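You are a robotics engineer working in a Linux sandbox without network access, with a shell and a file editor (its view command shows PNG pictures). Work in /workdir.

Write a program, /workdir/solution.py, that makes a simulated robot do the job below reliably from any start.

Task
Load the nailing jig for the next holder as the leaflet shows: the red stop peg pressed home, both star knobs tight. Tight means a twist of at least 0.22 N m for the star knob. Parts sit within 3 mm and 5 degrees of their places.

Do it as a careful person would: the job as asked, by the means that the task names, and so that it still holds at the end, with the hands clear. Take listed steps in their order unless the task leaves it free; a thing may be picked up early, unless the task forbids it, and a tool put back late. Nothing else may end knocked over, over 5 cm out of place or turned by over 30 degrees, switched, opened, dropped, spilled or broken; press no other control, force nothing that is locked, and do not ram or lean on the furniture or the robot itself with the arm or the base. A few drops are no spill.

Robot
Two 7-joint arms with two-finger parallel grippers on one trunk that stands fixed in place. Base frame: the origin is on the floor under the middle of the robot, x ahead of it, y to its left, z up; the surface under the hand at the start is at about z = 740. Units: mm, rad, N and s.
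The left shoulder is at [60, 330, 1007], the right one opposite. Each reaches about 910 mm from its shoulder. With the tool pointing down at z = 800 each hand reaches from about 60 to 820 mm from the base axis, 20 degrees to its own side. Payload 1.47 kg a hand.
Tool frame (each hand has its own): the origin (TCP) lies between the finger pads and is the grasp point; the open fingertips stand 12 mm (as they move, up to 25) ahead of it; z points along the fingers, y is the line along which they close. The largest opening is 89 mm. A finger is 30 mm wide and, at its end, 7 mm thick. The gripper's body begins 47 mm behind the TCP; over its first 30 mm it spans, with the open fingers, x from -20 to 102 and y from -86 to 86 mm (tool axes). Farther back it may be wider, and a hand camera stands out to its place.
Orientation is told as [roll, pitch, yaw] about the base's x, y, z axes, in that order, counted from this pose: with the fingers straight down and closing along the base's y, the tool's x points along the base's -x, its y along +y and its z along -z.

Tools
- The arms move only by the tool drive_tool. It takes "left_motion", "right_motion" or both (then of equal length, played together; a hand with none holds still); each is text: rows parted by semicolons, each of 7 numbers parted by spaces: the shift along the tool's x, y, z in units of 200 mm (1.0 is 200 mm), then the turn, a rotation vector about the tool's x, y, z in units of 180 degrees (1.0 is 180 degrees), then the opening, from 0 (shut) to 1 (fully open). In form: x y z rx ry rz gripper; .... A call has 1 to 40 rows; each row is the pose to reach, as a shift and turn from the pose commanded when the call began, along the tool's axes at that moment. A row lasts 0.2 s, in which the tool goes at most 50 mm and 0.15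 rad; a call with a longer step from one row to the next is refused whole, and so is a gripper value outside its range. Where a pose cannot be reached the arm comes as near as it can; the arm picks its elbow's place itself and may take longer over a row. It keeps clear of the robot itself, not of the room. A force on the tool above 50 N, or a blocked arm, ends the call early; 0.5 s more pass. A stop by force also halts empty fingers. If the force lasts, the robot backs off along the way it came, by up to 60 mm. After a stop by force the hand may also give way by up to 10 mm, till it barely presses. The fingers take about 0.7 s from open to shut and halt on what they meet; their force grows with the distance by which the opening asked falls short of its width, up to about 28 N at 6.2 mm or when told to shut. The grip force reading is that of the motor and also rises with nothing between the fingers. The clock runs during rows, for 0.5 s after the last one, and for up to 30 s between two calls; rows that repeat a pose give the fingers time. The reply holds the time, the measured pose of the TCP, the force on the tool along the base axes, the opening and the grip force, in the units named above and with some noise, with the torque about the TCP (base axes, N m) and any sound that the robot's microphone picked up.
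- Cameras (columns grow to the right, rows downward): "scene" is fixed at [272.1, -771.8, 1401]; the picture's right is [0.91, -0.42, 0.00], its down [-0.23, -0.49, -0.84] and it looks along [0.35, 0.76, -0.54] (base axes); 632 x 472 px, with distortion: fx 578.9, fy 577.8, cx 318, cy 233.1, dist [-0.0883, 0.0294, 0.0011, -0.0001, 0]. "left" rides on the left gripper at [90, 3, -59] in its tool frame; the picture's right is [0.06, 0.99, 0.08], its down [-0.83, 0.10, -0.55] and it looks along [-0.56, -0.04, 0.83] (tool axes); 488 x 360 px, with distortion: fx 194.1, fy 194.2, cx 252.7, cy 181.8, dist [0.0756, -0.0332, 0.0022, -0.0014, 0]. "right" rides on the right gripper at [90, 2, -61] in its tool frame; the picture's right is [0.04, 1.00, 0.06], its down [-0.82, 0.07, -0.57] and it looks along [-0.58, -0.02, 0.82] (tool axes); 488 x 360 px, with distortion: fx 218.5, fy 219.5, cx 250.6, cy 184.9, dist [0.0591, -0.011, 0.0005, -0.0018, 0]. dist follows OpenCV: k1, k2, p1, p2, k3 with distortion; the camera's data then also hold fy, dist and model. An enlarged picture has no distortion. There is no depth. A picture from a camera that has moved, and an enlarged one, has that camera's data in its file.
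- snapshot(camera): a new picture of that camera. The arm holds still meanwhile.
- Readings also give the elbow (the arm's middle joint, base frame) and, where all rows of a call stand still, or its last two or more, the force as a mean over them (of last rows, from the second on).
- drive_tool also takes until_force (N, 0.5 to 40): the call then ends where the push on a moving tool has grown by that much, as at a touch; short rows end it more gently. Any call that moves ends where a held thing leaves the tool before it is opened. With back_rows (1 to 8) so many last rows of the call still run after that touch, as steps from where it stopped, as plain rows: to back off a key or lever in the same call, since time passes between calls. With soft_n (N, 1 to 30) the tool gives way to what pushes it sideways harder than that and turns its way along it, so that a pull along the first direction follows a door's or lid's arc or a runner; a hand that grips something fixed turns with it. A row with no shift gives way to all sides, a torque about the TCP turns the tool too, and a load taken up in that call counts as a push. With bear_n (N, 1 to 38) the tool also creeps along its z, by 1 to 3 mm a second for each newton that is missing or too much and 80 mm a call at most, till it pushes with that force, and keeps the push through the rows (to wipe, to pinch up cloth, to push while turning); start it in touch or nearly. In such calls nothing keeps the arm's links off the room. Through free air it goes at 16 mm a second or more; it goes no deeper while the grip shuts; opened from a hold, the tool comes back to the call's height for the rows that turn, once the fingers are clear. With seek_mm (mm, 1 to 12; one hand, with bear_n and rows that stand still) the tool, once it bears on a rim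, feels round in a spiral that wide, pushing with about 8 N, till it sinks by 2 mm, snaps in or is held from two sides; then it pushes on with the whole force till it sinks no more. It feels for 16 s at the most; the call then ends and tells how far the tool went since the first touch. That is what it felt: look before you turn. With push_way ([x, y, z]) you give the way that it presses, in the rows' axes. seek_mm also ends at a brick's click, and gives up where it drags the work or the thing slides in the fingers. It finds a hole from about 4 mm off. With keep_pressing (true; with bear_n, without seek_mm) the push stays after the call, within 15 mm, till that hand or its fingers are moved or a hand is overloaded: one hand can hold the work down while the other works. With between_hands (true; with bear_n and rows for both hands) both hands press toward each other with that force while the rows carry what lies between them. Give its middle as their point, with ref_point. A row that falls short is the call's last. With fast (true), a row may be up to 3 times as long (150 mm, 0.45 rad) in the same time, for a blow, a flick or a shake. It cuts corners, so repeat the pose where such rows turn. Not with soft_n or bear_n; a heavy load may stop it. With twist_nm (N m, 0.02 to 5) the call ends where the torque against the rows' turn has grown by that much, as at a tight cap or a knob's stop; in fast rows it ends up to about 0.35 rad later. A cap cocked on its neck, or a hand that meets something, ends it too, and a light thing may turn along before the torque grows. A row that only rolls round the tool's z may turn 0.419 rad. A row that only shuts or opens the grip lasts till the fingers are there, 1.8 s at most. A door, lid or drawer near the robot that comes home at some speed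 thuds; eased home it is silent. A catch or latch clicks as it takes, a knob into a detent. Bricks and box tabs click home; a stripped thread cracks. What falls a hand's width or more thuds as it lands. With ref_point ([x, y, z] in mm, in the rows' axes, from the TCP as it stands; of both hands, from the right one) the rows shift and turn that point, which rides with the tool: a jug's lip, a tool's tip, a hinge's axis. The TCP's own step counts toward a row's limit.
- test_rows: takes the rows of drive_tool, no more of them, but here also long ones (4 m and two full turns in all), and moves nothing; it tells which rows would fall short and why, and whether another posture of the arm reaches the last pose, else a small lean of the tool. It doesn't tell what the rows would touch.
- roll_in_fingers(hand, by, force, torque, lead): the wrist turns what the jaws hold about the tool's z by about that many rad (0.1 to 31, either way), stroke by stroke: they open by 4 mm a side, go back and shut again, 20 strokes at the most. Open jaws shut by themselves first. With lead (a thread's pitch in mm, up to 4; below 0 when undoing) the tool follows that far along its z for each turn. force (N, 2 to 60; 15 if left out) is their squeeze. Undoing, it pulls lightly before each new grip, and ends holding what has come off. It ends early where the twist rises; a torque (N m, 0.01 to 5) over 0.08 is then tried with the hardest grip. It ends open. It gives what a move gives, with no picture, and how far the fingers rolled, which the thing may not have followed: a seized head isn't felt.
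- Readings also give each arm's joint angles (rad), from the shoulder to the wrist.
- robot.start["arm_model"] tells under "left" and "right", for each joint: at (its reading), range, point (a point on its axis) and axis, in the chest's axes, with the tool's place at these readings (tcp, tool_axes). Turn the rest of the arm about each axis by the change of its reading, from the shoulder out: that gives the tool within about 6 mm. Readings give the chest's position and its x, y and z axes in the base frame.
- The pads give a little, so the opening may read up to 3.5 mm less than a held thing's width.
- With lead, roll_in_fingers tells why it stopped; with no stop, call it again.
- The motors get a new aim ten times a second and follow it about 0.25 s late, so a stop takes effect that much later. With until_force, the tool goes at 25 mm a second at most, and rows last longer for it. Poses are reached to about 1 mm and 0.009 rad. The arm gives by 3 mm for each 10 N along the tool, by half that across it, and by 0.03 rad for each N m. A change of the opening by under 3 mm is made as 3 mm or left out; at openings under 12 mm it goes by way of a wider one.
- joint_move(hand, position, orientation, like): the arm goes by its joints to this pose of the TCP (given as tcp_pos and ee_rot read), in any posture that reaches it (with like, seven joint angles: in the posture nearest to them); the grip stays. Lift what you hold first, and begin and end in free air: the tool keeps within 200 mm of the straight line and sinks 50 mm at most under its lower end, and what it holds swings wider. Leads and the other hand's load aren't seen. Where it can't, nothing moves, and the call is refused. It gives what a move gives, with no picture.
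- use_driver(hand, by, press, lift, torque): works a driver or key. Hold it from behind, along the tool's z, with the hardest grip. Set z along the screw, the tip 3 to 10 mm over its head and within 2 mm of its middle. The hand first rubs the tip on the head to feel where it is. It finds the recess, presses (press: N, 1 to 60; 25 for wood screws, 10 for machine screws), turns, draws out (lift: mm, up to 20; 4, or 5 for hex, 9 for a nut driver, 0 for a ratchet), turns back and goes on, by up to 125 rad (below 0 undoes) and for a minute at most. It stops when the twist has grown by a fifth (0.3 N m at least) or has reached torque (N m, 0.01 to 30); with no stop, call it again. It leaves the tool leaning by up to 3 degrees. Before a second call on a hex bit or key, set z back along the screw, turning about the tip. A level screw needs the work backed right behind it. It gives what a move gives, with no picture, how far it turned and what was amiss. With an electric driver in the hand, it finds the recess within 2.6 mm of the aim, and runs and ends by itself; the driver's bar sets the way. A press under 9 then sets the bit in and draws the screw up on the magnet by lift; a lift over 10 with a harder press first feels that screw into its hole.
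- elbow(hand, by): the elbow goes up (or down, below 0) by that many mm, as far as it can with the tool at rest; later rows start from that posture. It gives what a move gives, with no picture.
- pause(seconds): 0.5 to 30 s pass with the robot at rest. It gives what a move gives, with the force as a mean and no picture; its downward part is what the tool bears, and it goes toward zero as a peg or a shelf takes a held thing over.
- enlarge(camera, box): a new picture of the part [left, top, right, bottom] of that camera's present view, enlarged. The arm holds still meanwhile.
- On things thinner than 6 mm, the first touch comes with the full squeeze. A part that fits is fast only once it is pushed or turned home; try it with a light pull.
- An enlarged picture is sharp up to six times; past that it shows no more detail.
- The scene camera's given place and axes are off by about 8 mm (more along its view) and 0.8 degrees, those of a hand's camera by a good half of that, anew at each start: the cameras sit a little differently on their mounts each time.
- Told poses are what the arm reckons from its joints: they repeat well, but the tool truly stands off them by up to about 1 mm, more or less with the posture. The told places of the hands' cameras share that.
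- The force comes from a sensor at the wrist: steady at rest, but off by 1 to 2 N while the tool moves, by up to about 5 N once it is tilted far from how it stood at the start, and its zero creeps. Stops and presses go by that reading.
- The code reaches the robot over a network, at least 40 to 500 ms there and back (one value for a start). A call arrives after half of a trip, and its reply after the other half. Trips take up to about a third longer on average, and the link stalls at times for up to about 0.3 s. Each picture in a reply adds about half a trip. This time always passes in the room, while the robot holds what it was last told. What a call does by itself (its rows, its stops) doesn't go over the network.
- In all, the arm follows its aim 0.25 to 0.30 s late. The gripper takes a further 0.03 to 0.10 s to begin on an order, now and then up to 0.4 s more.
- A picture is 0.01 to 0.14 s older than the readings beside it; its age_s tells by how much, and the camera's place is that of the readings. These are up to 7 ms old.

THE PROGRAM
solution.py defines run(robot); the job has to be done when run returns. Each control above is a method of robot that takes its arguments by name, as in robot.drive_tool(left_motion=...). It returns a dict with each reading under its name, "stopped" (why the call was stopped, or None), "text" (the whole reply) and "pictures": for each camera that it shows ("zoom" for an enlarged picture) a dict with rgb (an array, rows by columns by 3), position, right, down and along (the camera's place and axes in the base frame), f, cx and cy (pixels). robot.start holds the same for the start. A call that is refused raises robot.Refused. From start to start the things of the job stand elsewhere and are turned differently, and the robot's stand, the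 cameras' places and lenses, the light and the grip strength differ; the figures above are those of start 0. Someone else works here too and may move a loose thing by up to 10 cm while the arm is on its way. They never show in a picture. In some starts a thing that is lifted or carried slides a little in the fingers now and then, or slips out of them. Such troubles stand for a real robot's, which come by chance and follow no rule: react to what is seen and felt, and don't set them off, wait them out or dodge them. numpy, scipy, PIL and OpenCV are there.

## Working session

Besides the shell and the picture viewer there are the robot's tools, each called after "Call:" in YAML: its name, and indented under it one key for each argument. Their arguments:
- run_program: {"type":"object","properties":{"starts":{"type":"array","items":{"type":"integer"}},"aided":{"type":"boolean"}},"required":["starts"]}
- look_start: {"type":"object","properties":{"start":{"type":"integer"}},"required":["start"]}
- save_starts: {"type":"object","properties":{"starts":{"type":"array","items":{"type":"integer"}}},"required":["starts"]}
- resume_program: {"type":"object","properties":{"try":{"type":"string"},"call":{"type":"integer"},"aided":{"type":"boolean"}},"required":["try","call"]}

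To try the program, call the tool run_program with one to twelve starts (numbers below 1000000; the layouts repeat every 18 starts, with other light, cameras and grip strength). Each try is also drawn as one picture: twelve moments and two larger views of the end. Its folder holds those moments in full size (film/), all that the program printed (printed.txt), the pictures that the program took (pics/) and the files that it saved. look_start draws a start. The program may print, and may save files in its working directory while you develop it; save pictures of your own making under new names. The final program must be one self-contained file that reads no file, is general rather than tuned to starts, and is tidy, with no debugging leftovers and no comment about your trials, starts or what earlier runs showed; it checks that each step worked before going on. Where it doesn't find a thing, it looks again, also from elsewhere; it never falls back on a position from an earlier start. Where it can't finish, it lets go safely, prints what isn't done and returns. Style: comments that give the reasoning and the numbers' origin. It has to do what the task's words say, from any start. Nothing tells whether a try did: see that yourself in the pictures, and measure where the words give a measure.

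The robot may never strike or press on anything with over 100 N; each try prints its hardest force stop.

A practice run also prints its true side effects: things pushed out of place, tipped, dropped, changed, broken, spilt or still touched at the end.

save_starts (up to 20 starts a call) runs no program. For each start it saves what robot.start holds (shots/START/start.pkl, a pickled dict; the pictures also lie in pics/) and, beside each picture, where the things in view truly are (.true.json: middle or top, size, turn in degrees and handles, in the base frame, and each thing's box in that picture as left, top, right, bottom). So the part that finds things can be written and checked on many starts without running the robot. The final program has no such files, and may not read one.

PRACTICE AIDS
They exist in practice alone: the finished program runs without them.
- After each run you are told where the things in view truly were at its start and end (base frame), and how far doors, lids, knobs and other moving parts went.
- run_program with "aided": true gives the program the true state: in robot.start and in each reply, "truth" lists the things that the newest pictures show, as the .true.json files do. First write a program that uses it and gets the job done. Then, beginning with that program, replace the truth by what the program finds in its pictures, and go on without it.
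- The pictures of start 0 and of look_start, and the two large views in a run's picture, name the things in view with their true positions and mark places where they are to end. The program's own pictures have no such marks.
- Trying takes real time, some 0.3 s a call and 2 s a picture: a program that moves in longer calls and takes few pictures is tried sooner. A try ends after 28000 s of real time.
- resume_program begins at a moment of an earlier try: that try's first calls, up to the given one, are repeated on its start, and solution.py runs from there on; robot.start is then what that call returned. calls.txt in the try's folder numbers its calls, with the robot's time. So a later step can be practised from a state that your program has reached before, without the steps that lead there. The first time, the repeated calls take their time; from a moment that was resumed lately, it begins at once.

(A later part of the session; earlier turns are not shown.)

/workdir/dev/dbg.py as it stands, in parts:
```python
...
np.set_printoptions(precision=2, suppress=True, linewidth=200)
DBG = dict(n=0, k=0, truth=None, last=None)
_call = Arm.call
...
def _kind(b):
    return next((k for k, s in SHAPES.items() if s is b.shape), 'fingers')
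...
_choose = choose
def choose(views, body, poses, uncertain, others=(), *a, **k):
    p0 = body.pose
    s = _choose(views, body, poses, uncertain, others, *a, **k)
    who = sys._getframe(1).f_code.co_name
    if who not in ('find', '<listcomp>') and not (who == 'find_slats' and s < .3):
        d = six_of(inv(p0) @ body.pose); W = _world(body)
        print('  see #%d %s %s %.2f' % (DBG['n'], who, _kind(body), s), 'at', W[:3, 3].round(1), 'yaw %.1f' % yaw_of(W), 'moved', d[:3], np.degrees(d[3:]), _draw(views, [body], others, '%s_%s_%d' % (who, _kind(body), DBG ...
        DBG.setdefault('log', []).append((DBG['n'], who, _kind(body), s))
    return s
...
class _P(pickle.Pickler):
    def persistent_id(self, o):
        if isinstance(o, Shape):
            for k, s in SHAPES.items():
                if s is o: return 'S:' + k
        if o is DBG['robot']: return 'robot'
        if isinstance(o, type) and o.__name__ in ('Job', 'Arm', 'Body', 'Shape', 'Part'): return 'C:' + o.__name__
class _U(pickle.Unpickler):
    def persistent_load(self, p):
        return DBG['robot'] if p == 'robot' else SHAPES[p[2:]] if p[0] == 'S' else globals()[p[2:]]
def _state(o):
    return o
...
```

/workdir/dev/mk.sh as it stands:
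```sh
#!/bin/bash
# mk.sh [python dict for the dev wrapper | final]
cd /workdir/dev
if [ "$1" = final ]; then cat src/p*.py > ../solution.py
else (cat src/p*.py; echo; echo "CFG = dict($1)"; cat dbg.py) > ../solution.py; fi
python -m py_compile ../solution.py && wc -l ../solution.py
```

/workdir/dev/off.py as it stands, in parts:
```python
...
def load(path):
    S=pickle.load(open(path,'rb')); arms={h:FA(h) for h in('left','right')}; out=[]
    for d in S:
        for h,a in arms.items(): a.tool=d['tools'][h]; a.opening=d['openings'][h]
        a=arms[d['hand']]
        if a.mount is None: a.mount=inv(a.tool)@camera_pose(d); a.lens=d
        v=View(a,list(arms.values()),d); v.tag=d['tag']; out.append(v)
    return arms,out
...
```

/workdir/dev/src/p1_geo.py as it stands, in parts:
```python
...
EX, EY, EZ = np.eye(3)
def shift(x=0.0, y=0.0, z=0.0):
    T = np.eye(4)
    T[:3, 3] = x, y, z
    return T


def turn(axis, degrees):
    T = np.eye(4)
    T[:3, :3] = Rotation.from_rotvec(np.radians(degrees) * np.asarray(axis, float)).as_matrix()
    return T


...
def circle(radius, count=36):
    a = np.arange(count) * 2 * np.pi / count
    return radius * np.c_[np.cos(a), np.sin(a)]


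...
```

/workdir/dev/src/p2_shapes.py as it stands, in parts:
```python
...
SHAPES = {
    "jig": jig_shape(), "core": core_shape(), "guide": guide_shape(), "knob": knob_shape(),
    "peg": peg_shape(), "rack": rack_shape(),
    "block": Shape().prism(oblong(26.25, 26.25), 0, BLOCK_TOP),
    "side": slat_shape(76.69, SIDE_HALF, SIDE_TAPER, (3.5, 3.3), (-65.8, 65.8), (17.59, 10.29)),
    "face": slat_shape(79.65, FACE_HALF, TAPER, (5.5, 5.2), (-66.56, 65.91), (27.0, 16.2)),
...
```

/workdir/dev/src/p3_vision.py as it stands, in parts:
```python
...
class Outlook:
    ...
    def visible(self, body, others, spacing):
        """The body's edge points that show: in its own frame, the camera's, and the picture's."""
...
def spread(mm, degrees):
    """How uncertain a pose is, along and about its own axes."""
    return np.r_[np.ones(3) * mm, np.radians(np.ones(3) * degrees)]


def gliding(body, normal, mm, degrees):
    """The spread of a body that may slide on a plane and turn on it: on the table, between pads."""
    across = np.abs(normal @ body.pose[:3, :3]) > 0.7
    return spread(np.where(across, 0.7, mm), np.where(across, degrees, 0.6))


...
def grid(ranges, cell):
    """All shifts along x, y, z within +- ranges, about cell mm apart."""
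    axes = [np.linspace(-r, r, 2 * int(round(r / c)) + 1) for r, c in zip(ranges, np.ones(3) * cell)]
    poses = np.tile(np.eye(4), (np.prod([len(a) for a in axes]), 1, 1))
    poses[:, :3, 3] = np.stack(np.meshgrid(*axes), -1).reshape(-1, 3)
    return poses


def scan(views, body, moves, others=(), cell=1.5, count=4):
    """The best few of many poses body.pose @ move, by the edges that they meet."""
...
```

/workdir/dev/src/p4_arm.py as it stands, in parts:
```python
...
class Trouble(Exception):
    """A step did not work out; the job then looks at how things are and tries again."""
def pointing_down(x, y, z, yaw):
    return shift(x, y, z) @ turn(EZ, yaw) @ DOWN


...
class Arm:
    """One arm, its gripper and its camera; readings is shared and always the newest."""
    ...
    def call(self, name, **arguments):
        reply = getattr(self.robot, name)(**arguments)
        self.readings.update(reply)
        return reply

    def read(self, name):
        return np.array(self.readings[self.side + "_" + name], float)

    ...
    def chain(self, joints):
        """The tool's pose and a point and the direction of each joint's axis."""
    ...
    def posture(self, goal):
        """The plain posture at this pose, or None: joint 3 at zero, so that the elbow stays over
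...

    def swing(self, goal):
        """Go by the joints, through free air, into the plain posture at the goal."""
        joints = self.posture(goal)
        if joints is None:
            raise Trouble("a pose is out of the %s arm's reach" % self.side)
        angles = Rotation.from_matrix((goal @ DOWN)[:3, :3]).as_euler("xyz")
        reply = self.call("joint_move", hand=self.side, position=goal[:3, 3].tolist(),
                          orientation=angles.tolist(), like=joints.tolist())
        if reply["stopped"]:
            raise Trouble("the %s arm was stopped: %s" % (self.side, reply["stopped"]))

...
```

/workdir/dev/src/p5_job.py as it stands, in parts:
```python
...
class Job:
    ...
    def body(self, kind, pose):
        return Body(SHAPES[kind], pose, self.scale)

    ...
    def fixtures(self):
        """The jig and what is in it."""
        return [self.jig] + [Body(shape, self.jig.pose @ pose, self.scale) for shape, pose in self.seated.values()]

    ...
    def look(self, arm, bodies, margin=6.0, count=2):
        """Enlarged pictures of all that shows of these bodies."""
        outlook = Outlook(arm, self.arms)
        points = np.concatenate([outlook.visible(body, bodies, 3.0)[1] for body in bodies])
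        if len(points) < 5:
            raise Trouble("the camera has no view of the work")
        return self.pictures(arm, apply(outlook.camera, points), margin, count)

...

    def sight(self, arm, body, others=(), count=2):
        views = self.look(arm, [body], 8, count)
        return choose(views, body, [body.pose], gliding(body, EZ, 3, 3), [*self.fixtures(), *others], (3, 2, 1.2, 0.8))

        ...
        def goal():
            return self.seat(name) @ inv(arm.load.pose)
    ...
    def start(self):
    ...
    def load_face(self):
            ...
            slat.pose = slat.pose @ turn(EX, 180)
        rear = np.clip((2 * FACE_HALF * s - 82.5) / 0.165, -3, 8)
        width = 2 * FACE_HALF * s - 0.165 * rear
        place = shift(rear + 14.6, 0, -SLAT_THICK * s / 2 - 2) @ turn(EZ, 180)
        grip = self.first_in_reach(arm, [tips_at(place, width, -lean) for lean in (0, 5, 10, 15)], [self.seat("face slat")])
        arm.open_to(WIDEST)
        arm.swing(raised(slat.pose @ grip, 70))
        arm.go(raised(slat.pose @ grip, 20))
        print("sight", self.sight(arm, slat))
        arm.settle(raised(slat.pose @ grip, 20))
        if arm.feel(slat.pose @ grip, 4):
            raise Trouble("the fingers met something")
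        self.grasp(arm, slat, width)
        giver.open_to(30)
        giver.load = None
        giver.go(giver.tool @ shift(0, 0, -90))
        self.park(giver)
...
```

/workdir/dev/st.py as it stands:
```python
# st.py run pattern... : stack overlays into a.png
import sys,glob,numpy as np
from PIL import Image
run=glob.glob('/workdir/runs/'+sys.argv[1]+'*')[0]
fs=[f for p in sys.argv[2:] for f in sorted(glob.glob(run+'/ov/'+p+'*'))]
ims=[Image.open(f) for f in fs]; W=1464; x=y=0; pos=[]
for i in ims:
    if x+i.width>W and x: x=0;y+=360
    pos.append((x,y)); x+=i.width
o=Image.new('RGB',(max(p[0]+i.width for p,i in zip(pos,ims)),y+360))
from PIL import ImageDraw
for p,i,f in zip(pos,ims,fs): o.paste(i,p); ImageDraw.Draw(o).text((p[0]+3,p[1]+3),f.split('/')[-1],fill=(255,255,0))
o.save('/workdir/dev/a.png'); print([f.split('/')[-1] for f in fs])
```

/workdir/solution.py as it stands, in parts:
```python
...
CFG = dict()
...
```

Call:
run_program:
  starts: [0]

```text
start 0: the program ran to its end; ended at 246 s after 146 calls; force stops 0; side effects: jg face is still touched; picture: runs/010_start0/film.png
truly, at the start (base frame, mm): side slat middle [616.0, 279.0, 772.0], turned -78.0 degrees; side slat middle [572.0, 270.0, 772.0], turned -78.0 degrees; tapered core middle [560.0, -251.0, 769.0], turned -83.0 degrees; face slat middle [661.0, 287.0, 790.0], turned -78.0 degrees; nail guide middle [689.0, -293.0, 754.0], turned -99.0 degrees; stop peg middle [476.0, 114.0, 797.0], turned 86.0 degrees; star knob middle [465.0, 6.0, 748.0], turned -91.0 degrees; star knob middle [467.0, -121.0, 748.0], turned -114.0 degrees; peg block middle [476.0, 114.0, 751.0], turned -60.0 degrees
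truly, at the end (base frame, mm): side slat middle [615.0, -4.0, 799.0], turned -87.0 degrees; side slat middle [691.0, -5.0, 799.0], turned -96.0 degrees; tapered core middle [652.0, -4.0, 787.0], turned -92.0 degrees; face slat middle [661.0, 286.0, 971.0], turned -78.0 degrees; nail guide middle [689.0, -293.0, 754.0], turned -99.0 degrees; stop peg middle [476.0, 114.0, 797.0], turned 86.0 degrees; star knob middle [465.0, 6.0, 748.0], turned -91.0 degrees; star knob middle [467.0, -121.0, 748.0], turned -114.0 degrees; slat stand middle [616.0, 278.0, 752.0], turned -78.0 degrees; peg block middle [476.0, 114.0, 751.0], turned -60.0 degrees
6, 'face')]
   #132 t221 l drive<open_to<pick<load_face [ 500.1  200.3 1060.3] yaw -0.2 F [ 0.6 -0.7  0.4] M [ 0.1   0.08 -0.01] op 25.7 gf 0.1  
   #133 t227 l swing<travel<pick<load_face [653.2 327.4 900.4] yaw -78.2 F [ 0.8 -0.8  0.3] M [0.1  0.1  0.01] op 25.7 gf 0.0  
  see #135 sight face 0.76 at [660.8 289.1 787.3] yaw -78.4 moved [-1.3  -0.02  1.  ] [-0.45 -0.1  -0.15] ov/135_sight_face_45.jpg
   #136 t230 l drive<go<pick<load_face [651.6 328.8 872.8] yaw -78.3 F [0.2 0.  0.1] M [0.   0.03 0.  ] op 25.7 gf 0.0 {'until_force': 5} 
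  see #138 sight face 0.83 at [660.5 289.3 787.3] yaw -78.1 moved [-0.23  0.07  0.26] [-0.52  0.24  0.13] ov/138_sight_face_46.jpg
   #139 t233 l drive<go<settle<pick [652.  328.7 872.1] yaw -78.5 F [ 0.7 -0.4  0.4] M [0.05 0.1  0.01] op 25.7 gf 0.1  
   #140 t234 l drive<go<settle<pick [651.8 329.1 872.3] yaw -77.9 F [0.5 0.1 0.3] M [-0.02  0.06  0.01] op 25.7 gf 0.1  
   #141 t235 l drive<go<settle<pick [653.  328.6 872.6] yaw -77.9 F [ 0.6 -0.3  0.2] M [0.03 0.08 0.01] op 25.7 gf 0.0  
   #142 t237 l drive<go<settle<pick [651.8 329.3 872.5] yaw -78.5 F [ 0.6 -0.2  0. ] M [0.02 0.09 0.01] op 25.7 gf 0.1  
   #143 t241 l drive<feel<pick<load_face [652.3 329.1 837.9] yaw -77.9 F [ 0.2 -0.3  0.5] M [0.03 0.03 0.01] op 25.7 gf 0.1 {'until_force': 5} 
   #144 t242 l drive<open_to<grasp<pick [652.4 329.1 838.2] yaw -77.9 F [ 0.1 -0.2  0.3] M [ 0.01 -0.03  0.02] op 7.6 gf 28.3  
   #145 t245 l drive<go<load_face<run [ 652.1  328.3 1020. ] yaw -77.9 F [ 0.3 -0.1 -0.1] M [0.03 0.03 0.  ] op 7.6 gf 27.8  
Traceback (most recent call last):
  File "solution.py", line 1246, in run
    try: step()
         ~~~~^^
  File "solution.py", line 1077, in load_face
    giver.swing(shift(560, 60, 960) @ turn(EX, -90) @ pointing_down(0, 0, 0, 180))
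    ~~~~~~~~~~~^^^^^^^^^^^^^^^^^^^^^^^^^^^^^^^^^^^^^^^^^^^^^^^^^^^^^^^^^^^^^^^^^^^
  File "solution.py", line 762, in swing
    reply = self.call("joint_move", hand=self.side, position=goal[:3, 3].tolist(),
  File "solution.py", line 1170, in _dcall
    r = _call(self, name, **kw)
  File "solution.py", line 669, in call
    reply = getattr(self.robot, name)(**arguments)
Refused: it found no way there; nothing moved
== end call 146 cpu 9
```

```bash
cd /workdir/dev; grep -v "^   #" ../runs/010_start0/printed.txt | sed -n 14,75p | cut -c1-170; grep "TOUCH\|feel<lower" ../runs/010_start0/printed.txt | cut -c1-200; cat > t.py <<'E'
from off import *
st=pickle.load(open('../shots/0/start.pkl','rb'))
class R:
    def snapshot(s,camera): return st
rd=dict(st); L,A=[Arm(R(),rd,s) for s in('left','right')]
def path(a,p,q):
    j0,j1=a.posture(p),a.posture(q); print(j0,j1)
    for t in np.linspace(0,1,6): T=a.chain(j0+(j1-j0)*t)[0]; print(T[:3,3],T[:3,2],T[:3,0])
path(L,pointing_down(652,328,1020,-78)@turn(EY,-9.4),shift(560,60,960)@turn(EX,-90)@pointing_down(0,0,0,180))
path(L,pointing_down(652,328,1020,-78)@turn(EY,9.4),shift(560,60,960)@turn(EX,-90)@pointing_down(0,0,0,180))
E
python t.py
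```

```text
  see #28 sight core 0.74 at [ 559.6 -250.8  738. ] yaw -83.1 moved [-0.32  0.71 -0.26] [-0.26 -0.1  -0.06] ov/028_sight_core_11.jpg
  see #32 sight core 0.59 at [ 559.  -250.7  738.4] yaw -83.1 moved [-0.19 -0.62  0.37] [-0.25  0.1  -0.05] ov/032_sight_core_12.jpg
  see #35 sight core 0.72 at [ 558.8 -251.1  738.6] yaw -83.1 moved [ 0.34 -0.19  0.2 ] [-0.28  0.04  0.05] ov/035_sight_core_13.jpg
  see #42 measure core 0.66 at [653.1  -5.9 871.1] yaw -91.6 moved [ 0.25  0.46 -2.7 ] [ 0.39 -0.4  -0.22] ov/042_measure_core_14.jpg
  fit #42 measure core 0.68 at [653.1  -5.9 871.1] yaw -91.62 s 1.0044 moved [ 0.02  0.06 -0.02] [ 0.09 -0.01  0.01]
  fit #42 measure jig 0.86 at [651.8  -5.1 756.3] yaw -91.52 s 1.0044 moved [ 0.2  -0.74 -0.08] [-0.03 -0.03 -0.01]
  see #46 measure core 0.67 at [651.9  -3.6 797.4] yaw -91.5 moved [-0.18  0.15 -0.02] [0.31 0.18 0.07] ov/046_measure_core_16.jpg
  fit #46 measure core 0.66 at [652.   -3.6 797.4] yaw -91.52 s 1.0044 moved [-0.01  0.06 -0.01] [0.08 0.01 0.03]
  fit #46 measure jig 0.87 at [651.7  -5.3 756.4] yaw -91.51 s 1.0044 moved [ 0.22 -0.17  0.16] [0.01 0.05 0.02]
left 0.9490379334150703
  see #56 check core 0.57 at [652.   -4.5 756.8] yaw -91.6 moved [-0.48 -0.67 -0.57] [ 0.03 -0.15 -0.18] ov/056_check_core_18.jpg
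  fit #56 check core 0.57 at [651.9  -4.5 756.8] yaw -91.65 s 1.0044 moved [-0.01 -0.   -0.01] [-0.    0.01 -0.  ]
  fit #56 check jig 0.83 at [651.7  -5.1 756.5] yaw -91.53 s 1.0044 moved [-0.13 -0.02  0.05] [ 0.03 -0.04 -0.02]
core support 0.57 off [-0.64  0.27  0.31] [ 0.36  0.05 -0.12]
== step 2 call 56 cpu 5
  see #61 sight rack 0.68 at [617.2 278.9 736.9] yaw -78.1 moved [-0.86  0.61 -0.86] [0.13 0.04 0.04] ov/061_sight_rack_20.jpg
  see #63 find_slats side 0.90 at [572.6 269.3 773. ] yaw -78.1 moved [ 0.23  0.07 -0.05] [-0.54  0.01 -0.  ] ov/063_find_slats_side_21.jpg
-1 [(0.9, 'side'), (0.04, 'side'), (0.08, 'face'), (0.05, 'face')]
  see #63 find_slats side 0.91 at [617.4 278.8 773.1] yaw -78.2 moved [ 0.13  0.1  -0.22] [-0.05 -0.06 -0.06] ov/063_find_slats_side_22.jpg
0 [(0.91, 'side'), (0.07, 'side'), (0.05, 'face'), (0.07, 'face')]
  see #63 find_slats face 0.71 at [662.  288.  787.2] yaw -78.2 moved [ 0.34  0.16 -0.07] [ 1.01 -0.12 -0.05] ov/063_find_slats_face_23.jpg
1 [(0.08, 'side'), (0.05, 'side'), (0.71, 'face'), (0.05, 'face')]
  see #67 sight side 0.90 at [571.5 269.7 773.2] yaw -78.0 moved [-0.66  0.11  0.96] [ 0.09  0.07 -0.04] ov/067_sight_side_24.jpg
  see #70 sight side 0.89 at [571.8 269.7 773.4] yaw -78.1 moved [ 0.07  0.23 -0.32] [ 0.03 -0.01  0.04] ov/070_sight_side_25.jpg
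  see #78 measure side 0.80 at [680.6  -1.  910.6] yaw -95.9 moved [-0.37 -0.53  0.16] [-0.01  0.14  0.22] ov/078_measure_side_26.jpg
  fit #78 measure side 0.80 at [680.6  -1.  910.5] yaw -95.89 s 1.0044 moved [-0.01 -0.06  0.  ] [-0.01  0.    0.01]
  fit #78 measure jig 0.88 at [652.   -4.7 756.7] yaw -91.60 s 1.0044 moved [-0.43  0.33  0.18] [-0.12 -0.1  -0.07]
  see #82 measure side 0.71 at [690.6  -5.6 841.1] yaw -96.6 moved [ 0.35  0.8  -0.01] [-0.05 -0.29  0.43] ov/082_measure_side_28.jpg
  fit #82 measure side 0.75 at [690.8  -5.7 841.3] yaw -96.91 s 1.0044 moved [ 0.1   0.15 -0.2 ] [-0.23 -0.26  0.06]
  fit #82 measure jig 0.81 at [652.1  -4.7 756.9] yaw -91.55 s 1.0044 moved [-0.    0.09  0.18] [-0.   -0.02  0.05]
left -0.9008253052375039
  see #92 check side 0.70 at [690.8  -4.8 802.5] yaw -96.2 moved [-0.38  1.07 -0.38] [ 0.34  0.02 -0.75] ov/092_check_side_30.jpg
  fit #92 check side 0.71 at [690.8  -4.8 802.5] yaw -96.20 s 1.0044 moved [ 0.01  0.03 -0.  ] [0.02 0.01 0.  ]
  fit #92 check jig 0.77 at [652.1  -4.5 756.9] yaw -91.57 s 1.0044 moved [-0.18  0.05  0.05] [ 0.02  0.03 -0.02]
far side slat support 0.70 off [-0.68  0.18 -0.33] [ 0.09  0.08 -0.36]
== step 3 call 92 cpu 7
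  see #96 sight rack 0.75 at [616.9 278.8 737. ] yaw -78.1 moved [-0.85  1.63 -1.64] [-0.14  0.1  -0.05] ov/096_sight_rack_32.jpg
-1 [(0.02, 'side'), (0.01, 'side'), (0.07, 'face'), (0.06, 'face')]
  see #98 find_slats side 0.91 at [617.  278.7 773.1] yaw -78.2 moved [ 0.19  0.03 -0.08] [-0.26 -0.08 -0.03] ov/098_find_slats_side_33.jpg
0 [(0.91, 'side'), (0.05, 'side'), (0.09, 'face'), (0.06, 'face')]
  see #98 find_slats face 0.73 at [661.7 288.  787.2] yaw -78.3 moved [ 0.34  0.12 -0.11] [ 0.96 -0.17 -0.05] ov/098_find_slats_face_34.jpg
1 [(0.1, 'side'), (0.07, 'side'), (0.73, 'face'), (0.06, 'face')]
  see #102 sight side 0.87 at [616.2 278.9 773.2] yaw -78.1 moved [-0.38  0.01  0.72] [ 0.05  0.15 -0.07] ov/102_sight_side_35.jpg
  see #105 sight side 0.83 at [616.4 278.9 773.3] yaw -78.1 moved [ 0.09  0.16 -0.18] [-0.02 -0.01 -0.08] ov/105_sight_side_36.jpg
  see #112 measure side 0.68 at [613.8  -3.6 912.9] yaw -86.8 moved [-0.09  1.51  0.13] [-0.13 -0.07  0.78] ov/112_measure_side_37.jpg
  fit #112 measure side 0.67 at [613.8  -3.5 913. ] yaw -86.83 s 1.0044 moved [-0.07  0.1   0.  ] [ 0.   -0.01  0.13]
  fit #112 measure jig 0.88 at [652.2  -4.5 756.4] yaw -91.49 s 1.0044 moved [-0.01  0.05 -0.47] [-0.05  0.03  0.08]
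  see #116 measure side 0.78 at [614.   -2.9 841. ] yaw -86.6 moved [-0.53  0.73  0.08] [ 0.03  0.1  -0.51] ov/116_measure_side_39.jpg
  fit #116 measure side 0.78 at [614.   -2.9 841.1] yaw -86.64 s 1.0044 moved [-0.01  0.06 -0.  ] [-0.    0.   -0.04]
  fit #116 measure jig 0.71 at [652.5  -4.1 757. ] yaw -91.48 s 1.0044 moved [-0.42  0.3   0.52] [0.06 0.05 0.01]
left 0.8986123504913621
  see #125 check side 0.68 at [615.   -3.6 803.4] yaw -86.8 moved [ 0.43 -0.21 -0.2 ] [ 0.18 -0.09  0.12] ov/125_check_side_41.jpg
  fit #125 check side 0.68 at [615.   -3.6 803.4] yaw -86.84 s 1.0044 moved [0.02 0.01 0.  ] [ 0.   -0.    0.01]
  fit #125 check jig 0.72 at [652.4  -4.3 756.6] yaw -91.53 s 1.0044 moved [ 0.18 -0.05 -0.32] [-0.01 -0.04 -0.05]
near side slat support 0.68 off [ 0.55  1.   -0.47] [ 0.16 -0.04  0.24]
== step 4 call 125 cpu 8
  see #129 sight rack 0.84 at [617.3 278.9 736.8] yaw -78.1 moved [-0.86  1.8  -1.47] [-0.1   0.29 -0.08] ov/129_sight_rack_43.jpg
-1 [(0.02, 'side'), (0.03, 'side'), (0.05, 'face'), (0.04, 'face')]
0 [(0.01, 'side'), (0.01, 'side'), (0.08, 'face'), (0.04, 'face')]
  see #131 find_slats face 0.76 at [662.1 288.  787.2] yaw -78.3 moved [ 0.35  0.23 -0.11] [ 1.02 -0.16 -0.05] ov/131_find_slats_face_44.jpg
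1 [(0.11, 'side'), (0.04, 'side'), (0.76, 'face'), (0.06, 'face')]
  see #135 sight face 0.76 at [660.8 289.1 787.3] yaw -78.4 moved [-1.3  -0.02  1.  ] [-0.45 -0.1  -0.15] ov/135_sight_face_45.jpg
   #51 t97 r drive<feel<lower<load_core [652.7  -4.8 828.7] yaw -91.7 F [-1.1  0.   3.3] M [ 0.11 -0.17  0.03] op 21.9 gf 27.9 {'until_force': 10} 
   #87 t154 l drive<feel<lower<load_side [690.9  -1.1 841.8] yaw 84.2 F [-0.8  0.8  3.3] M [-0.19  0.07 -0.08] op 7.6 gf 27.8 {'until_force': 5} 
   #120 t206 l drive<feel<lower<load_side [615.1  -3.9 841.9] yaw 93.3 F [0.  0.1 1.1] M [-0.04  0.02 -0.01] op 7.6 gf 28.1 {'until_force': 5} stopped in row 28 (left hand): TOUCH
[-0.06  0.38  0.    1.41  0.17  1.33  1.68] [ 0.05  0.48  0.    2.    1.61  1.54 -0.91]
[ 652.    328.01 1020.02] [ 0.03 -0.16 -0.99] [-0.21  0.97 -0.16]
[618.44 250.56 976.38] [-0.11 -0.44 -0.89] [ 0.21  0.87 -0.45]
[587.39 180.58 955.38] [-0.2  -0.67 -0.71] [ 0.54  0.53 -0.65]
[565.47 123.19 951.13] [-0.21 -0.85 -0.48] [ 0.77  0.16 -0.62]
[556.35  82.21 955.55] [-0.15 -0.96 -0.23] [ 0.93 -0.06 -0.37]
[559.99  60.   960.  ] [ 0. -1. -0.] [ 1. -0. -0.]
[ 0.07  0.45  0.    1.29 -0.16  1.45  1.87] [ 0.05  0.48  0.    2.    1.61  1.54 -0.91]
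[ 652.    328.   1020.02] [-0.03  0.16 -0.99] [-0.21  0.97  0.16]
[605.89 249.21 961.09] [-0.22 -0.18 -0.96] [ 0.25  0.94 -0.23]
[565.69 174.3  935.79] [-0.34 -0.5  -0.8 ] [ 0.55  0.59 -0.6 ]
[542.49 112.71 935.9 ] [-0.34 -0.77 -0.54] [ 0.74  0.13 -0.66]
[541.37  72.66 948.63] [-0.23 -0.94 -0.26] [ 0.91 -0.11 -0.4 ]
[559.99  60.   960.  ] [ 0. -1. -0.] [ 1. -0. -0.]
```

```bash
cd /workdir/dev; cat > ed.py <<'E'
def sub(f,a,b,n=1):
    f='/workdir/dev/'+({'1':'src/p1_geo.py','2':'src/p2_shapes.py','3':'src/p3_vision.py','4':'src/p4_arm.py','5':'src/p5_job.py'}.get(str(f),f))
    s=open(f).read(); assert s.count(a)>=1,(f,a); assert n==0 or s.count(a)==1,('many',f,a); open(f,'w').write(s.replace(a,b))
E
python - <<'E'
from ed import sub
sub(4,'''    def swing(self, goal):''','''    def swing(self, goal, splits=3):''')
sub(4,'''        reply = self.call("joint_move", hand=self.side, position=goal[:3, 3].tolist(),
                          orientation=angles.tolist(), like=joints.tolist())
        if reply["stopped"]:''','''        try:
            reply = self.call("joint_move", hand=self.side, position=goal[:3, 3].tolist(),
                              orientation=angles.tolist(), like=joints.tolist())
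        except self.robot.Refused as refusal:
            if not splits:
                raise Trouble("the %s arm was refused: %s" % (self.side, refusal))
            # A long way may be refused where its halves are not.
            self.swing(self.chain((self.read("joint angles") + joints) / 2)[0], splits - 1)
            return self.swing(goal, splits - 1)
        if reply["stopped"]:''')
sub('dbg.py','''    r = _call(self, name, **kw)
''','''    try: r = _call(self, name, **kw)
    except Exception as e:
        print('   #%d REFUSED' % DBG['n'], name, kw.get('position'), e); raise
''')
E
ls ../runs/010_start0/*.pkl; sed -n '124,127p;145,147p' ../runs/010_start0/calls.txt; ./mk.sh "resume='/workdir/runs/010_start0/ck4_125.pkl'"
```

```text
../runs/010_start0/ck0_2.pkl
../runs/010_start0/ck1_25.pkl
../runs/010_start0/ck2_56.pkl
../runs/010_start0/ck3_92.pkl
../runs/010_start0/ck4_125.pkl
../runs/010_start0/ck5_146.pkl
124 210.5 s enlarge
125 211.2 s enlarge
126 212.9 s drive_tool
127 216.1 s joint_move
145 245.2 s drive_tool
1260 ../solution.py
```

Call:
resume_program:
  try: "010_start0"
  call: 125

```text
start 0: the program ran to its end; ended at 283 s after 41 calls; force stops 0; side effects: jg face is still touched; picture: runs/011_start0/film.png
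truly, at the start (base frame, mm): side slat middle [616.0, 279.0, 772.0], turned -78.0 degrees; side slat middle [572.0, 270.0, 772.0], turned -78.0 degrees; tapered core middle [560.0, -251.0, 769.0], turned -83.0 degrees; face slat middle [661.0, 287.0, 790.0], turned -78.0 degrees; nail guide middle [689.0, -293.0, 754.0], turned -99.0 degrees; stop peg middle [476.0, 114.0, 797.0], turned 86.0 degrees; star knob middle [465.0, 6.0, 748.0], turned -91.0 degrees; star knob middle [467.0, -121.0, 748.0], turned -114.0 degrees; peg block middle [476.0, 114.0, 751.0], turned -60.0 degrees
truly, at the end (base frame, mm): side slat middle [615.0, -4.0, 799.0], turned -87.0 degrees; side slat middle [691.0, -5.0, 799.0], turned -96.0 degrees; tapered core middle [652.0, -4.0, 787.0], turned -92.0 degrees; face slat middle [652.0, -6.0, 877.0], turned -91.0 degrees; nail guide middle [689.0, -293.0, 754.0], turned -99.0 degrees; stop peg middle [476.0, 114.0, 797.0], turned 86.0 degrees; star knob middle [465.0, 6.0, 748.0], turned -91.0 degrees; star knob middle [467.0, -121.0, 748.0], turned -114.0 degrees; leaflet middle [900.0, -39.0, 880.0], turned -96.0 degrees; peg block middle [476.0, 114.0, 751.0], turned -60.0 degrees; slat stand middle [616.0, 278.0, 752.0], turned -78.0 degrees
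0.3] M [-0.01 -0.02 -0.01] op 88.8 gf 0.0  
   #151 t257 r drive<go<load_face<run [489.8  21.4 989.3] yaw -4.8 F [-0.1  0.1  0. ] M [-0.02 -0.01  0.  ] op 88.8 gf 0.1  
  see #153 sight face 0.30 at [511.5  19.2 960.3] yaw 175.1 moved [ 1.17 -0.87  0.14] [0.09 0.26 0.28] ov/153_sight_face_5.jpg
sight 0.2955363
   #154 t259 r drive<go<settle<load_face [488.2  21.1 987.9] yaw -4.9 F [0.2 0.1 0.1] M [-0.03  0.03  0.  ] op 88.8 gf 0.1  
   #155 t260 r drive<go<settle<load_face [489.5  20.7 989. ] yaw -4.9 F [0.1 0.4 0.2] M [-0.07  0.01  0.  ] op 88.8 gf 0.0  
   #156 t262 r drive<go<settle<load_face [488.9  22.2 989. ] yaw -4.9 F [ 0.   0.1 -0.1] M [-0.02  0.01  0.01] op 88.8 gf 0.0  
   #157 t263 r drive<go<settle<load_face [489.   20.3 987.9] yaw -4.9 F [ 0.1  0.2 -0.1] M [-0.04  0.    0.01] op 88.8 gf 0.0  
   #158 t266 r drive<feel<load_face<run [489.   21.7 969.1] yaw -4.9 F [ 0.2  0.1 -0.1] M [-0.03  0.02  0.01] op 88.8 gf 0.1 {'until_force': 4} 
   #159 t268 r drive<open_to<grasp<load_face [489.3  21.9 969.6] yaw -4.9 F [0.4 1.  0.7] M [-0.09  0.01  0.01] op 82.9 gf 27.9  
   #160 t270 l drive<open_to<load_face<run [560.   60.1 960. ] yaw 179.9 F [0.7 1.  2.5] M [ 0.36 -0.01 -0.11] op 30.0 gf 0.0  
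   #161 t272 l drive<go<load_face<run [559.9 150.1 960.1] yaw -180.0 F [0.6 1.  2.2] M [ 0.31  0.   -0.09] op 30.0 gf 0.0  
   #162 t275 l swing<travel<park<load_face [ 419.8  259.6 1060. ] yaw 60.0 F [ 0.1 -0.3  0. ] M [0.04 0.   0.  ] op 30.0 gf 0.1  
   #163 t281 r swing<travel<lower<load_face [651.5 -26.1 887.5] yaw 88.5 F [0.1 0.3 0.1] M [-0.06  0.01  0.01] op 82.9 gf 27.6  
  see #166 measure face 0.31 at [653.3  -3.  878.8] yaw -91.4 moved [-0.85  0.47  0.7 ] [0.02 0.23 0.04] ov/166_measure_face_6.jpg
  fit #166 measure face 0.31 at [653.3  -3.  878.8] yaw -91.39 s 1.0044 moved [0.01 0.03 0.04] [-0.04  0.01 -0.01]
  fit #166 measure jig 0.75 at [652.3  -4.7 756.3] yaw -91.47 s 1.0044 moved [ 0.43 -0.11 -0.29] [0.   0.05 0.06]
Traceback (most recent call last):
  File "solution.py", line 1255, in run
    try: step()
         ~~~~^^
  File "solution.py", line 1105, in load_face
    print("left", self.lower(arm, "face slat", 20, 5))
                  ~~~~~~~~~~^^^^^^^^^^^^^^^^^^^^^^^^^
  File "solution.py", line 1002, in lower
    self.measure(arm)
    ~~~~~~~~~~~~^^^^^
  File "solution.py", line 995, in measure
    raise Trouble("the part is not in the fingers as it was")
<run_path>.Trouble: the part is not in the fingers as it was
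== end call 166 cpu 2
```

```bash
cd /workdir/dev; grep -n "REFUSED\|swing\|see" ../runs/011_start0/printed.txt | cut -c1-180; python st.py 011 '*measure_face' 153
```

```text
3:   #127 t216 l swing<travel<survey<find [ 499.3  200.6 1060.6] yaw 0.0 F [ 0.3 -0.2  0.4] M [0.03 0.04 0.  ] op 16.5 gf 0.0  
4:  see #129 sight rack 0.83 at [617.1 278.9 736.9] yaw -78.1 moved [-0.76  1.8  -1.52] [-0.04  0.22 -0.1 ] ov/129_sight_rack_0.jpg
7:  see #131 find_slats face 0.81 at [662.1 287.4 786.9] yaw -78.3 moved [ 0.96 -0.13 -0.15] [ 0.78 -0.15 -0.06] ov/131_find_slats_face_1.jpg
10:   #133 t227 l swing<travel<pick<load_face [653.  327.8 900.6] yaw -78.4 F [ 0.7 -0.7  0.4] M [0.09 0.1  0.01] op 25.7 gf 0.1  
11:  see #135 sight face 0.77 at [661.1 288.8 787. ] yaw -78.4 moved [-1.51 -0.    0.66] [-0.25 -0.08 -0.09] ov/135_sight_face_2.jpg
13:  see #138 sight face 0.85 at [660.4 289.2 787.2] yaw -78.1 moved [-0.58  0.15  0.6 ] [-0.51  0.26  0.1 ] ov/138_sight_face_3.jpg
19:   #144 REFUSED joint_move [560.0, 60.0, 960.0] it found no way there; nothing moved
20:   #145 t246 l swing<swing<load_face<run [553.  142.1 932.5] yaw -151.6 F [0.3 0.3 1. ] M [ 0.12 -0.07  0.  ] op 7.6 gf 27.7  
21:   #146 t249 l swing<swing<load_face<run [560.1  60.2 960. ] yaw 179.9 F [0.1 1.1 1.7] M [ 0.34 -0.03 -0.01] op 7.6 gf 28.0  
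22:  see #148 measure face 0.67 at [512.6  18.2 960.1] yaw 174.9 moved [-0.57  0.4  -0.62] [0.12 0.03 0.35] ov/148_measure_face_4.jpg
24:   #150 t255 r swing<load_face<run<<module> [ 490.5   19.1 1038.7] yaw -5.3 F [-0.2  0.  -0.3] M [-0.01 -0.02 -0.01] op 88.8 gf 0.0  
26:  see #153 sight face 0.30 at [511.5  19.2 960.3] yaw 175.1 moved [ 1.17 -0.87  0.14] [0.09 0.26 0.28] ov/153_sight_face_5.jpg
36:   #162 t275 l swing<travel<park<load_face [ 419.8  259.6 1060. ] yaw 60.0 F [ 0.1 -0.3  0. ] M [0.04 0.   0.  ] op 30.0 gf 0.1  
37:   #163 t281 r swing<travel<lower<load_face [651.5 -26.1 887.5] yaw 88.5 F [0.1 0.3 0.1] M [-0.06  0.01  0.01] op 82.9 gf 27.6  
38:  see #166 measure face 0.31 at [653.3  -3.  878.8] yaw -91.4 moved [-0.85  0.47  0.7 ] [0.02 0.23 0.04] ov/166_measure_face_6.jpg
['148_measure_face_4.jpg', '166_measure_face_6.jpg', '153_sight_face_5.jpg']
```

View /workdir/dev/a.png

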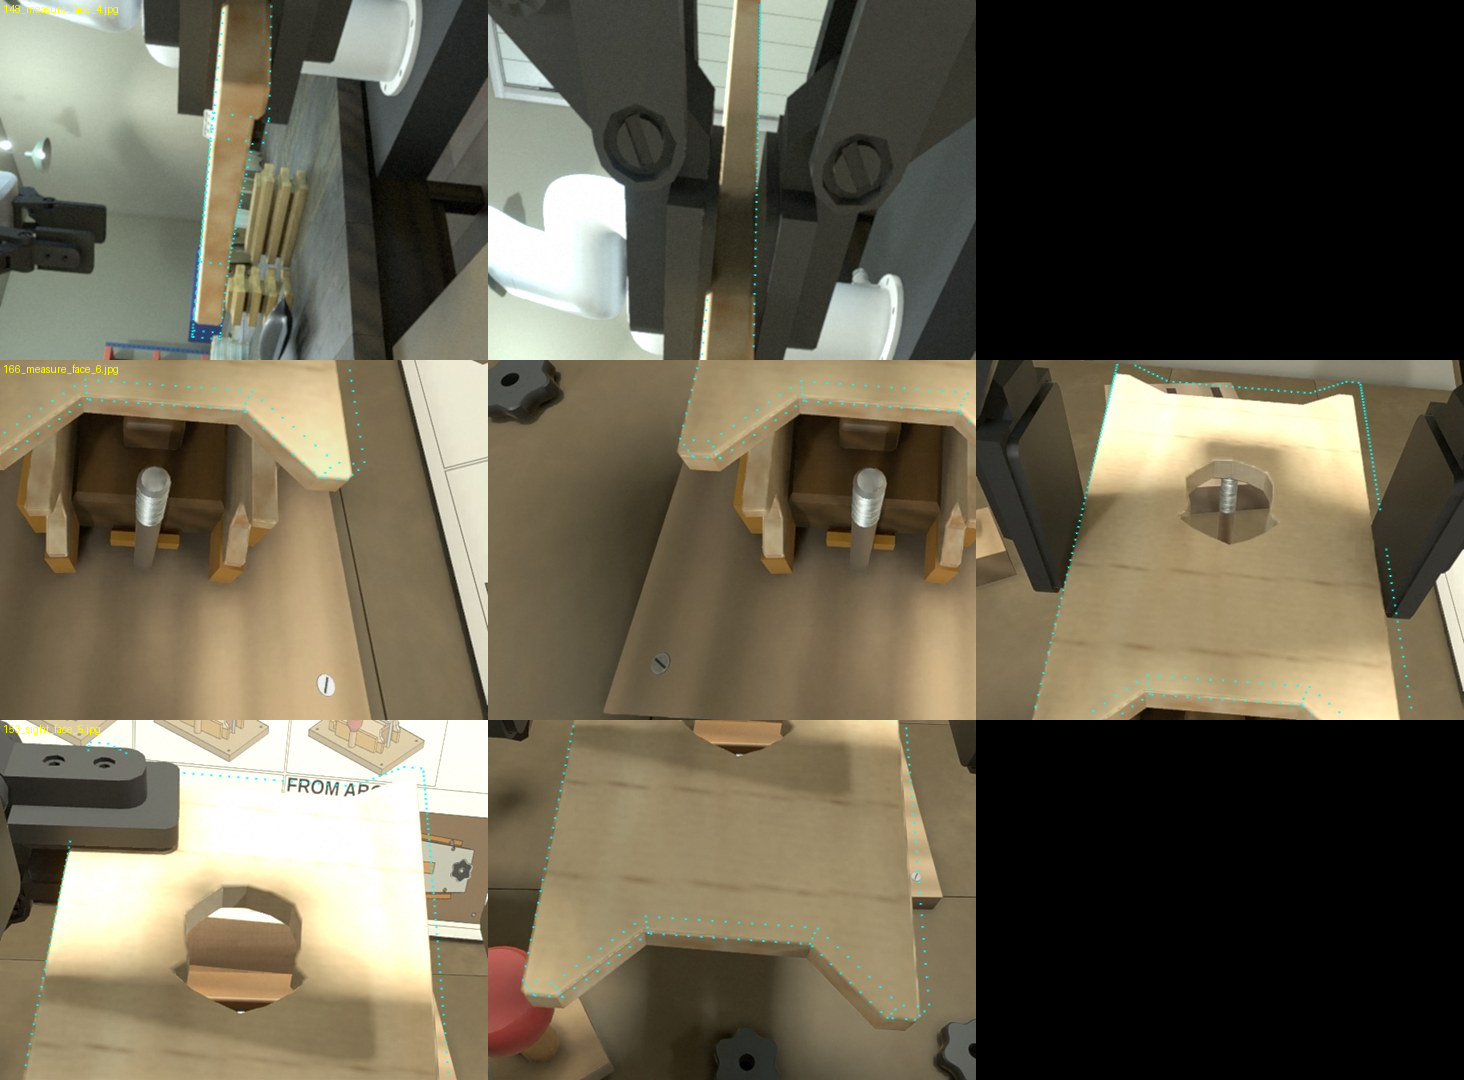

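```bash
cd /workdir/dev; df -h /workdir | tail -1; du -sh ../runs; python - <<'E'
from ed import sub
sub('dbg.py','''    p0 = body.pose
    s = _choose(''','''    p0 = body.pose
    who = sys._getframe(1).f_code.co_name
    if who not in ('find', 'find_slats', 'calibrate') and CFG.get('dump', 1):
        os.makedirs('dump', exist_ok=True)
        _P(open('dump/%03d_%s_%s.pkl' % (DBG['n'], who, _kind(body)), 'wb')).dump(dict(views=views, body=body, poses=poses, uncertain=uncertain, others=list(others), a=a, k=k))
    s = _choose(''')
sub('dbg.py','''        if o is DBG['robot']: return 'robot'
        if isinstance(o, type) and o.__name__ in ('Job', 'Arm', 'Body', 'Shape', 'Part'): return 'C:' + o.__name__
''','''        if o is DBG['robot']: return 'robot'
        if isinstance(o, type) and o.__name__ in ('Job', 'Arm', 'Body', 'Shape', 'Part', 'View'): return 'C:' + o.__name__
        if isinstance(o, np.ndarray) and o.ndim == 3 and o.shape[0] >= 360 and o.shape[2] == 3:
            if o.dtype != np.uint8: return 'none'
            return ('png', cv2.imencode('.jpg', o, [cv2.IMWRITE_JPEG_QUALITY, 99, cv2.IMWRITE_JPEG_SAMPLING_FACTOR, cv2.IMWRITE_JPEG_SAMPLING_FACTOR_444])[1].tobytes()) if id(o) in DBG['rgbs'] else ('zeros', o.shape)
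''')
sub('dbg.py','''        return DBG['robot'] if p''','''        if p == 'none': return None
        if isinstance(p, tuple): return np.zeros(p[1], np.uint8) if p[0] == 'zeros' else cv2.imdecode(np.frombuffer(p[1], np.uint8), 1)
        return DBG['robot'] if p''')
sub('dbg.py',"DBG = dict(n=0, k=0,","DBG = dict(n=0, k=0, rgbs=[],")
sub('dbg.py',"        os.makedirs('dump', exist_ok=True)\n","        os.makedirs('dump', exist_ok=True); DBG['rgbs'] = [id(v.rgb) for v in views]\n")
sub(5,'''    def sight(self, arm, body, others=(), count=2):
        views = self.look(arm, [body], 8, count)
        return choose(views, body, [body.pose], gliding(body, EZ, 3, 3), [*self.fixtures(), *others], (3, 2, 1.2, 0.8))''',
'''    def sight(self, arm, body, others=(), count=2, loose=False):
        views, others = self.look(arm, [body], 8, count), [*self.fixtures(), *others]
        if loose:
            return choose(views, body, scan(views, body, grid((7, 7, 7), 1.2), others), spread(2, 2), others, (3, 2, 1.2, 0.8))
        return choose(views, body, [body.pose], gliding(body, EZ, 3, 3), others, (3, 2, 1.2, 0.8))''')
sub(5,'print("sight", self.sight(arm, slat))','print("sight", self.sight(arm, slat, loose=True))')
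E
cat > rp.py <<'E'
# replay helpers
import sys,glob,pickle,time
exec(''.join(open(f).read() for f in sorted(glob.glob('/workdir/dev/src/p*.py'))))
from util import mont
np.set_printoptions(precision=2,suppress=True,linewidth=170)
class U(pickle.Unpickler):
    def persistent_load(s,p):
        if p in('none','robot'): return None
        if isinstance(p,tuple): return np.zeros(p[1],np.uint8) if p[0]=='zeros' else cv2.imdecode(np.frombuffer(p[1],np.uint8),1)
        return SHAPES[p[2:]] if p[0]=='S' else globals()[p[2:]]
def files(run,pat): return sorted(glob.glob(f'/workdir/runs/{run}*/dump/{pat}*'))
def load(f):
    d=U(open(f,'rb')).load()
    for v in d.get('views',[]): v.image=cv2.GaussianBlur(np.sqrt(255.0*(v.rgb.astype(np.float32)+4)),(0,0),0.8)
    return d
def draw(v,bodies,others=(),sc=1):
    im=cv2.resize((255*(v.rgb/255)**.8).astype(np.uint8),None,fx=sc,fy=sc,interpolation=cv2.INTER_CUBIC)
    for b in bodies:
        for p in (v.visible(b,[*bodies,*others],2.)[2]+.5)*sc-.5: cv2.circle(im,(int(p[0]*16),int(p[1]*16)),8,(0,255,255),-1,cv2.LINE_AA,4)
    return im
E
./mk.sh "resume='/workdir/runs/010_start0/ck4_125.pkl'"
```

```text
/dev/vda        252G  1.9G   80G   3% /
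434M	../runs
1271 ../solution.py
```

Call:
resume_program:
  try: "010_start0"
  call: 125

```text
start 0: the program ran to its end; ended at 283 s after 41 calls; force stops 0; side effects: jg face is still touched; picture: runs/012_start0/film.png
truly, at the start (base frame, mm): side slat middle [616.0, 279.0, 772.0], turned -78.0 degrees; side slat middle [572.0, 270.0, 772.0], turned -78.0 degrees; tapered core middle [560.0, -251.0, 769.0], turned -83.0 degrees; face slat middle [661.0, 287.0, 790.0], turned -78.0 degrees; nail guide middle [689.0, -293.0, 754.0], turned -99.0 degrees; stop peg middle [476.0, 114.0, 797.0], turned 86.0 degrees; star knob middle [465.0, 6.0, 748.0], turned -91.0 degrees; star knob middle [467.0, -121.0, 748.0], turned -114.0 degrees; peg block middle [476.0, 114.0, 751.0], turned -60.0 degrees
truly, at the end (base frame, mm): side slat middle [615.0, -4.0, 799.0], turned -87.0 degrees; side slat middle [691.0, -5.0, 799.0], turned -96.0 degrees; tapered core middle [652.0, -4.0, 787.0], turned -92.0 degrees; face slat middle [651.0, -2.0, 854.0], turned -91.0 degrees; nail guide middle [689.0, -293.0, 754.0], turned -99.0 degrees; stop peg middle [476.0, 114.0, 797.0], turned 86.0 degrees; star knob middle [465.0, 6.0, 748.0], turned -91.0 degrees; star knob middle [467.0, -121.0, 748.0], turned -114.0 degrees; leaflet middle [900.0, -39.0, 880.0], turned -96.0 degrees; peg block middle [476.0, 114.0, 751.0], turned -60.0 degrees; slat stand middle [616.0, 278.0, 752.0], turned -78.0 degrees
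  0.  ] op 88.8 gf 0.0  
  see #152 sight face 0.68 at [510.7  19.6 956.6] yaw 175.5 moved [-0.46 -0.81 -3.19] [-0.71  0.67 -0.38] ov/152_sight_face_5.jpg
sight 0.67749995
   #153 t258 r drive<go<settle<load_face [488.5  21.2 984.9] yaw -4.8 F [0.  0.3 0. ] M [-0.04  0.    0.  ] op 88.8 gf 0.2  
   #154 t262 r drive<feel<load_face<run [487.4  21.3 964.6] yaw -4.3 F [0.2 0.  0. ] M [-0.01  0.03  0.  ] op 88.8 gf 0.1 {'until_force': 4} 
   #155 t264 r drive<open_to<grasp<load_face [487.9  21.6 965.5] yaw -4.3 F [0.  0.4 2.6] M [-0.04 -0.05  0.03] op 82.4 gf 27.7  
   #156 t265 l drive<open_to<load_face<run [560.2  60.1 959.4] yaw 180.0 F [0.3 0.7 2.4] M [ 0.34  0.   -0.05] op 30.0 gf 0.1  
   #157 t267 l drive<go<load_face<run [560.  150.  960.4] yaw -179.9 F [0.3 1.  2.6] M [ 0.38 -0.01 -0.04] op 30.0 gf 0.1  
   #158 t270 l swing<travel<park<load_face [ 419.6  260.1 1060.1] yaw 60.1 F [ 0.  -0.1  0.5] M [ 0.    0.   -0.01] op 30.0 gf 0.2  
   #159 t276 r swing<travel<lower<load_face [652.1 -26.8 888.3] yaw 88.8 F [ 0.  -0.1 -0.1] M [0.   0.   0.01] op 82.1 gf 26.1  
  see #162 measure face 0.41 at [653.   -3.6 879.4] yaw -91.6 moved [-0.38  0.1   0.39] [ 0.41  0.05 -0.24] ov/162_measure_face_6.jpg
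  fit #162 measure face 0.42 at [653.   -3.6 879.4] yaw -91.65 s 1.0044 moved [ 0.01 -0.05  0.03] [ 0.26  0.01 -0.  ]
  fit #162 measure jig 0.78 at [652.3  -4.7 756.4] yaw -91.40 s 1.0044 moved [ 0.42 -0.12 -0.27] [-0.01 -0.02  0.12]
   #163 t281 r drive<go<lower<load_face [650.5 -28.  861.1] yaw 88.8 F [0.4 0.1 0. ] M [-0.02  0.06  0.01] op 81.5 gf 25.7 {'until_force': 5} 
  see #166 measure face 0.25 at [651.2  -4.  852.7] yaw -91.5 moved [-0.9  -0.14  0.59] [-0.18  0.55  0.11] ov/166_measure_face_8.jpg
  fit #166 measure face 0.24 at [651.2  -4.  852.7] yaw -91.52 s 1.0044 moved [-0.02 -0.01  0.01] [-0.09  0.02  0.03]
  fit #166 measure jig 0.79 at [652.3  -4.6 756.2] yaw -91.45 s 1.0044 moved [-0.1  -0.05 -0.15] [ 0.03 -0.02 -0.05]
Traceback (most recent call last):
  File "solution.py", line 1266, in run
    try: step()
         ~~~~^^
  File "solution.py", line 1107, in load_face
    print("left", self.lower(arm, "face slat", 20, 5))
                  ~~~~~~~~~~^^^^^^^^^^^^^^^^^^^^^^^^^
  File "solution.py", line 1006, in lower
    self.measure(arm)
    ~~~~~~~~~~~~^^^^^
  File "solution.py", line 997, in measure
    raise Trouble("the part is not in the fingers as it was")
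<run_path>.Trouble: the part is not in the fingers as it was
== end call 166 cpu 2
```

```bash
cd /workdir/dev; python st.py 012 152 162_measure_face 166_measure_face
```

```text
['152_sight_face_5.jpg', '162_measure_face_6.jpg', '166_measure_face_8.jpg']
```

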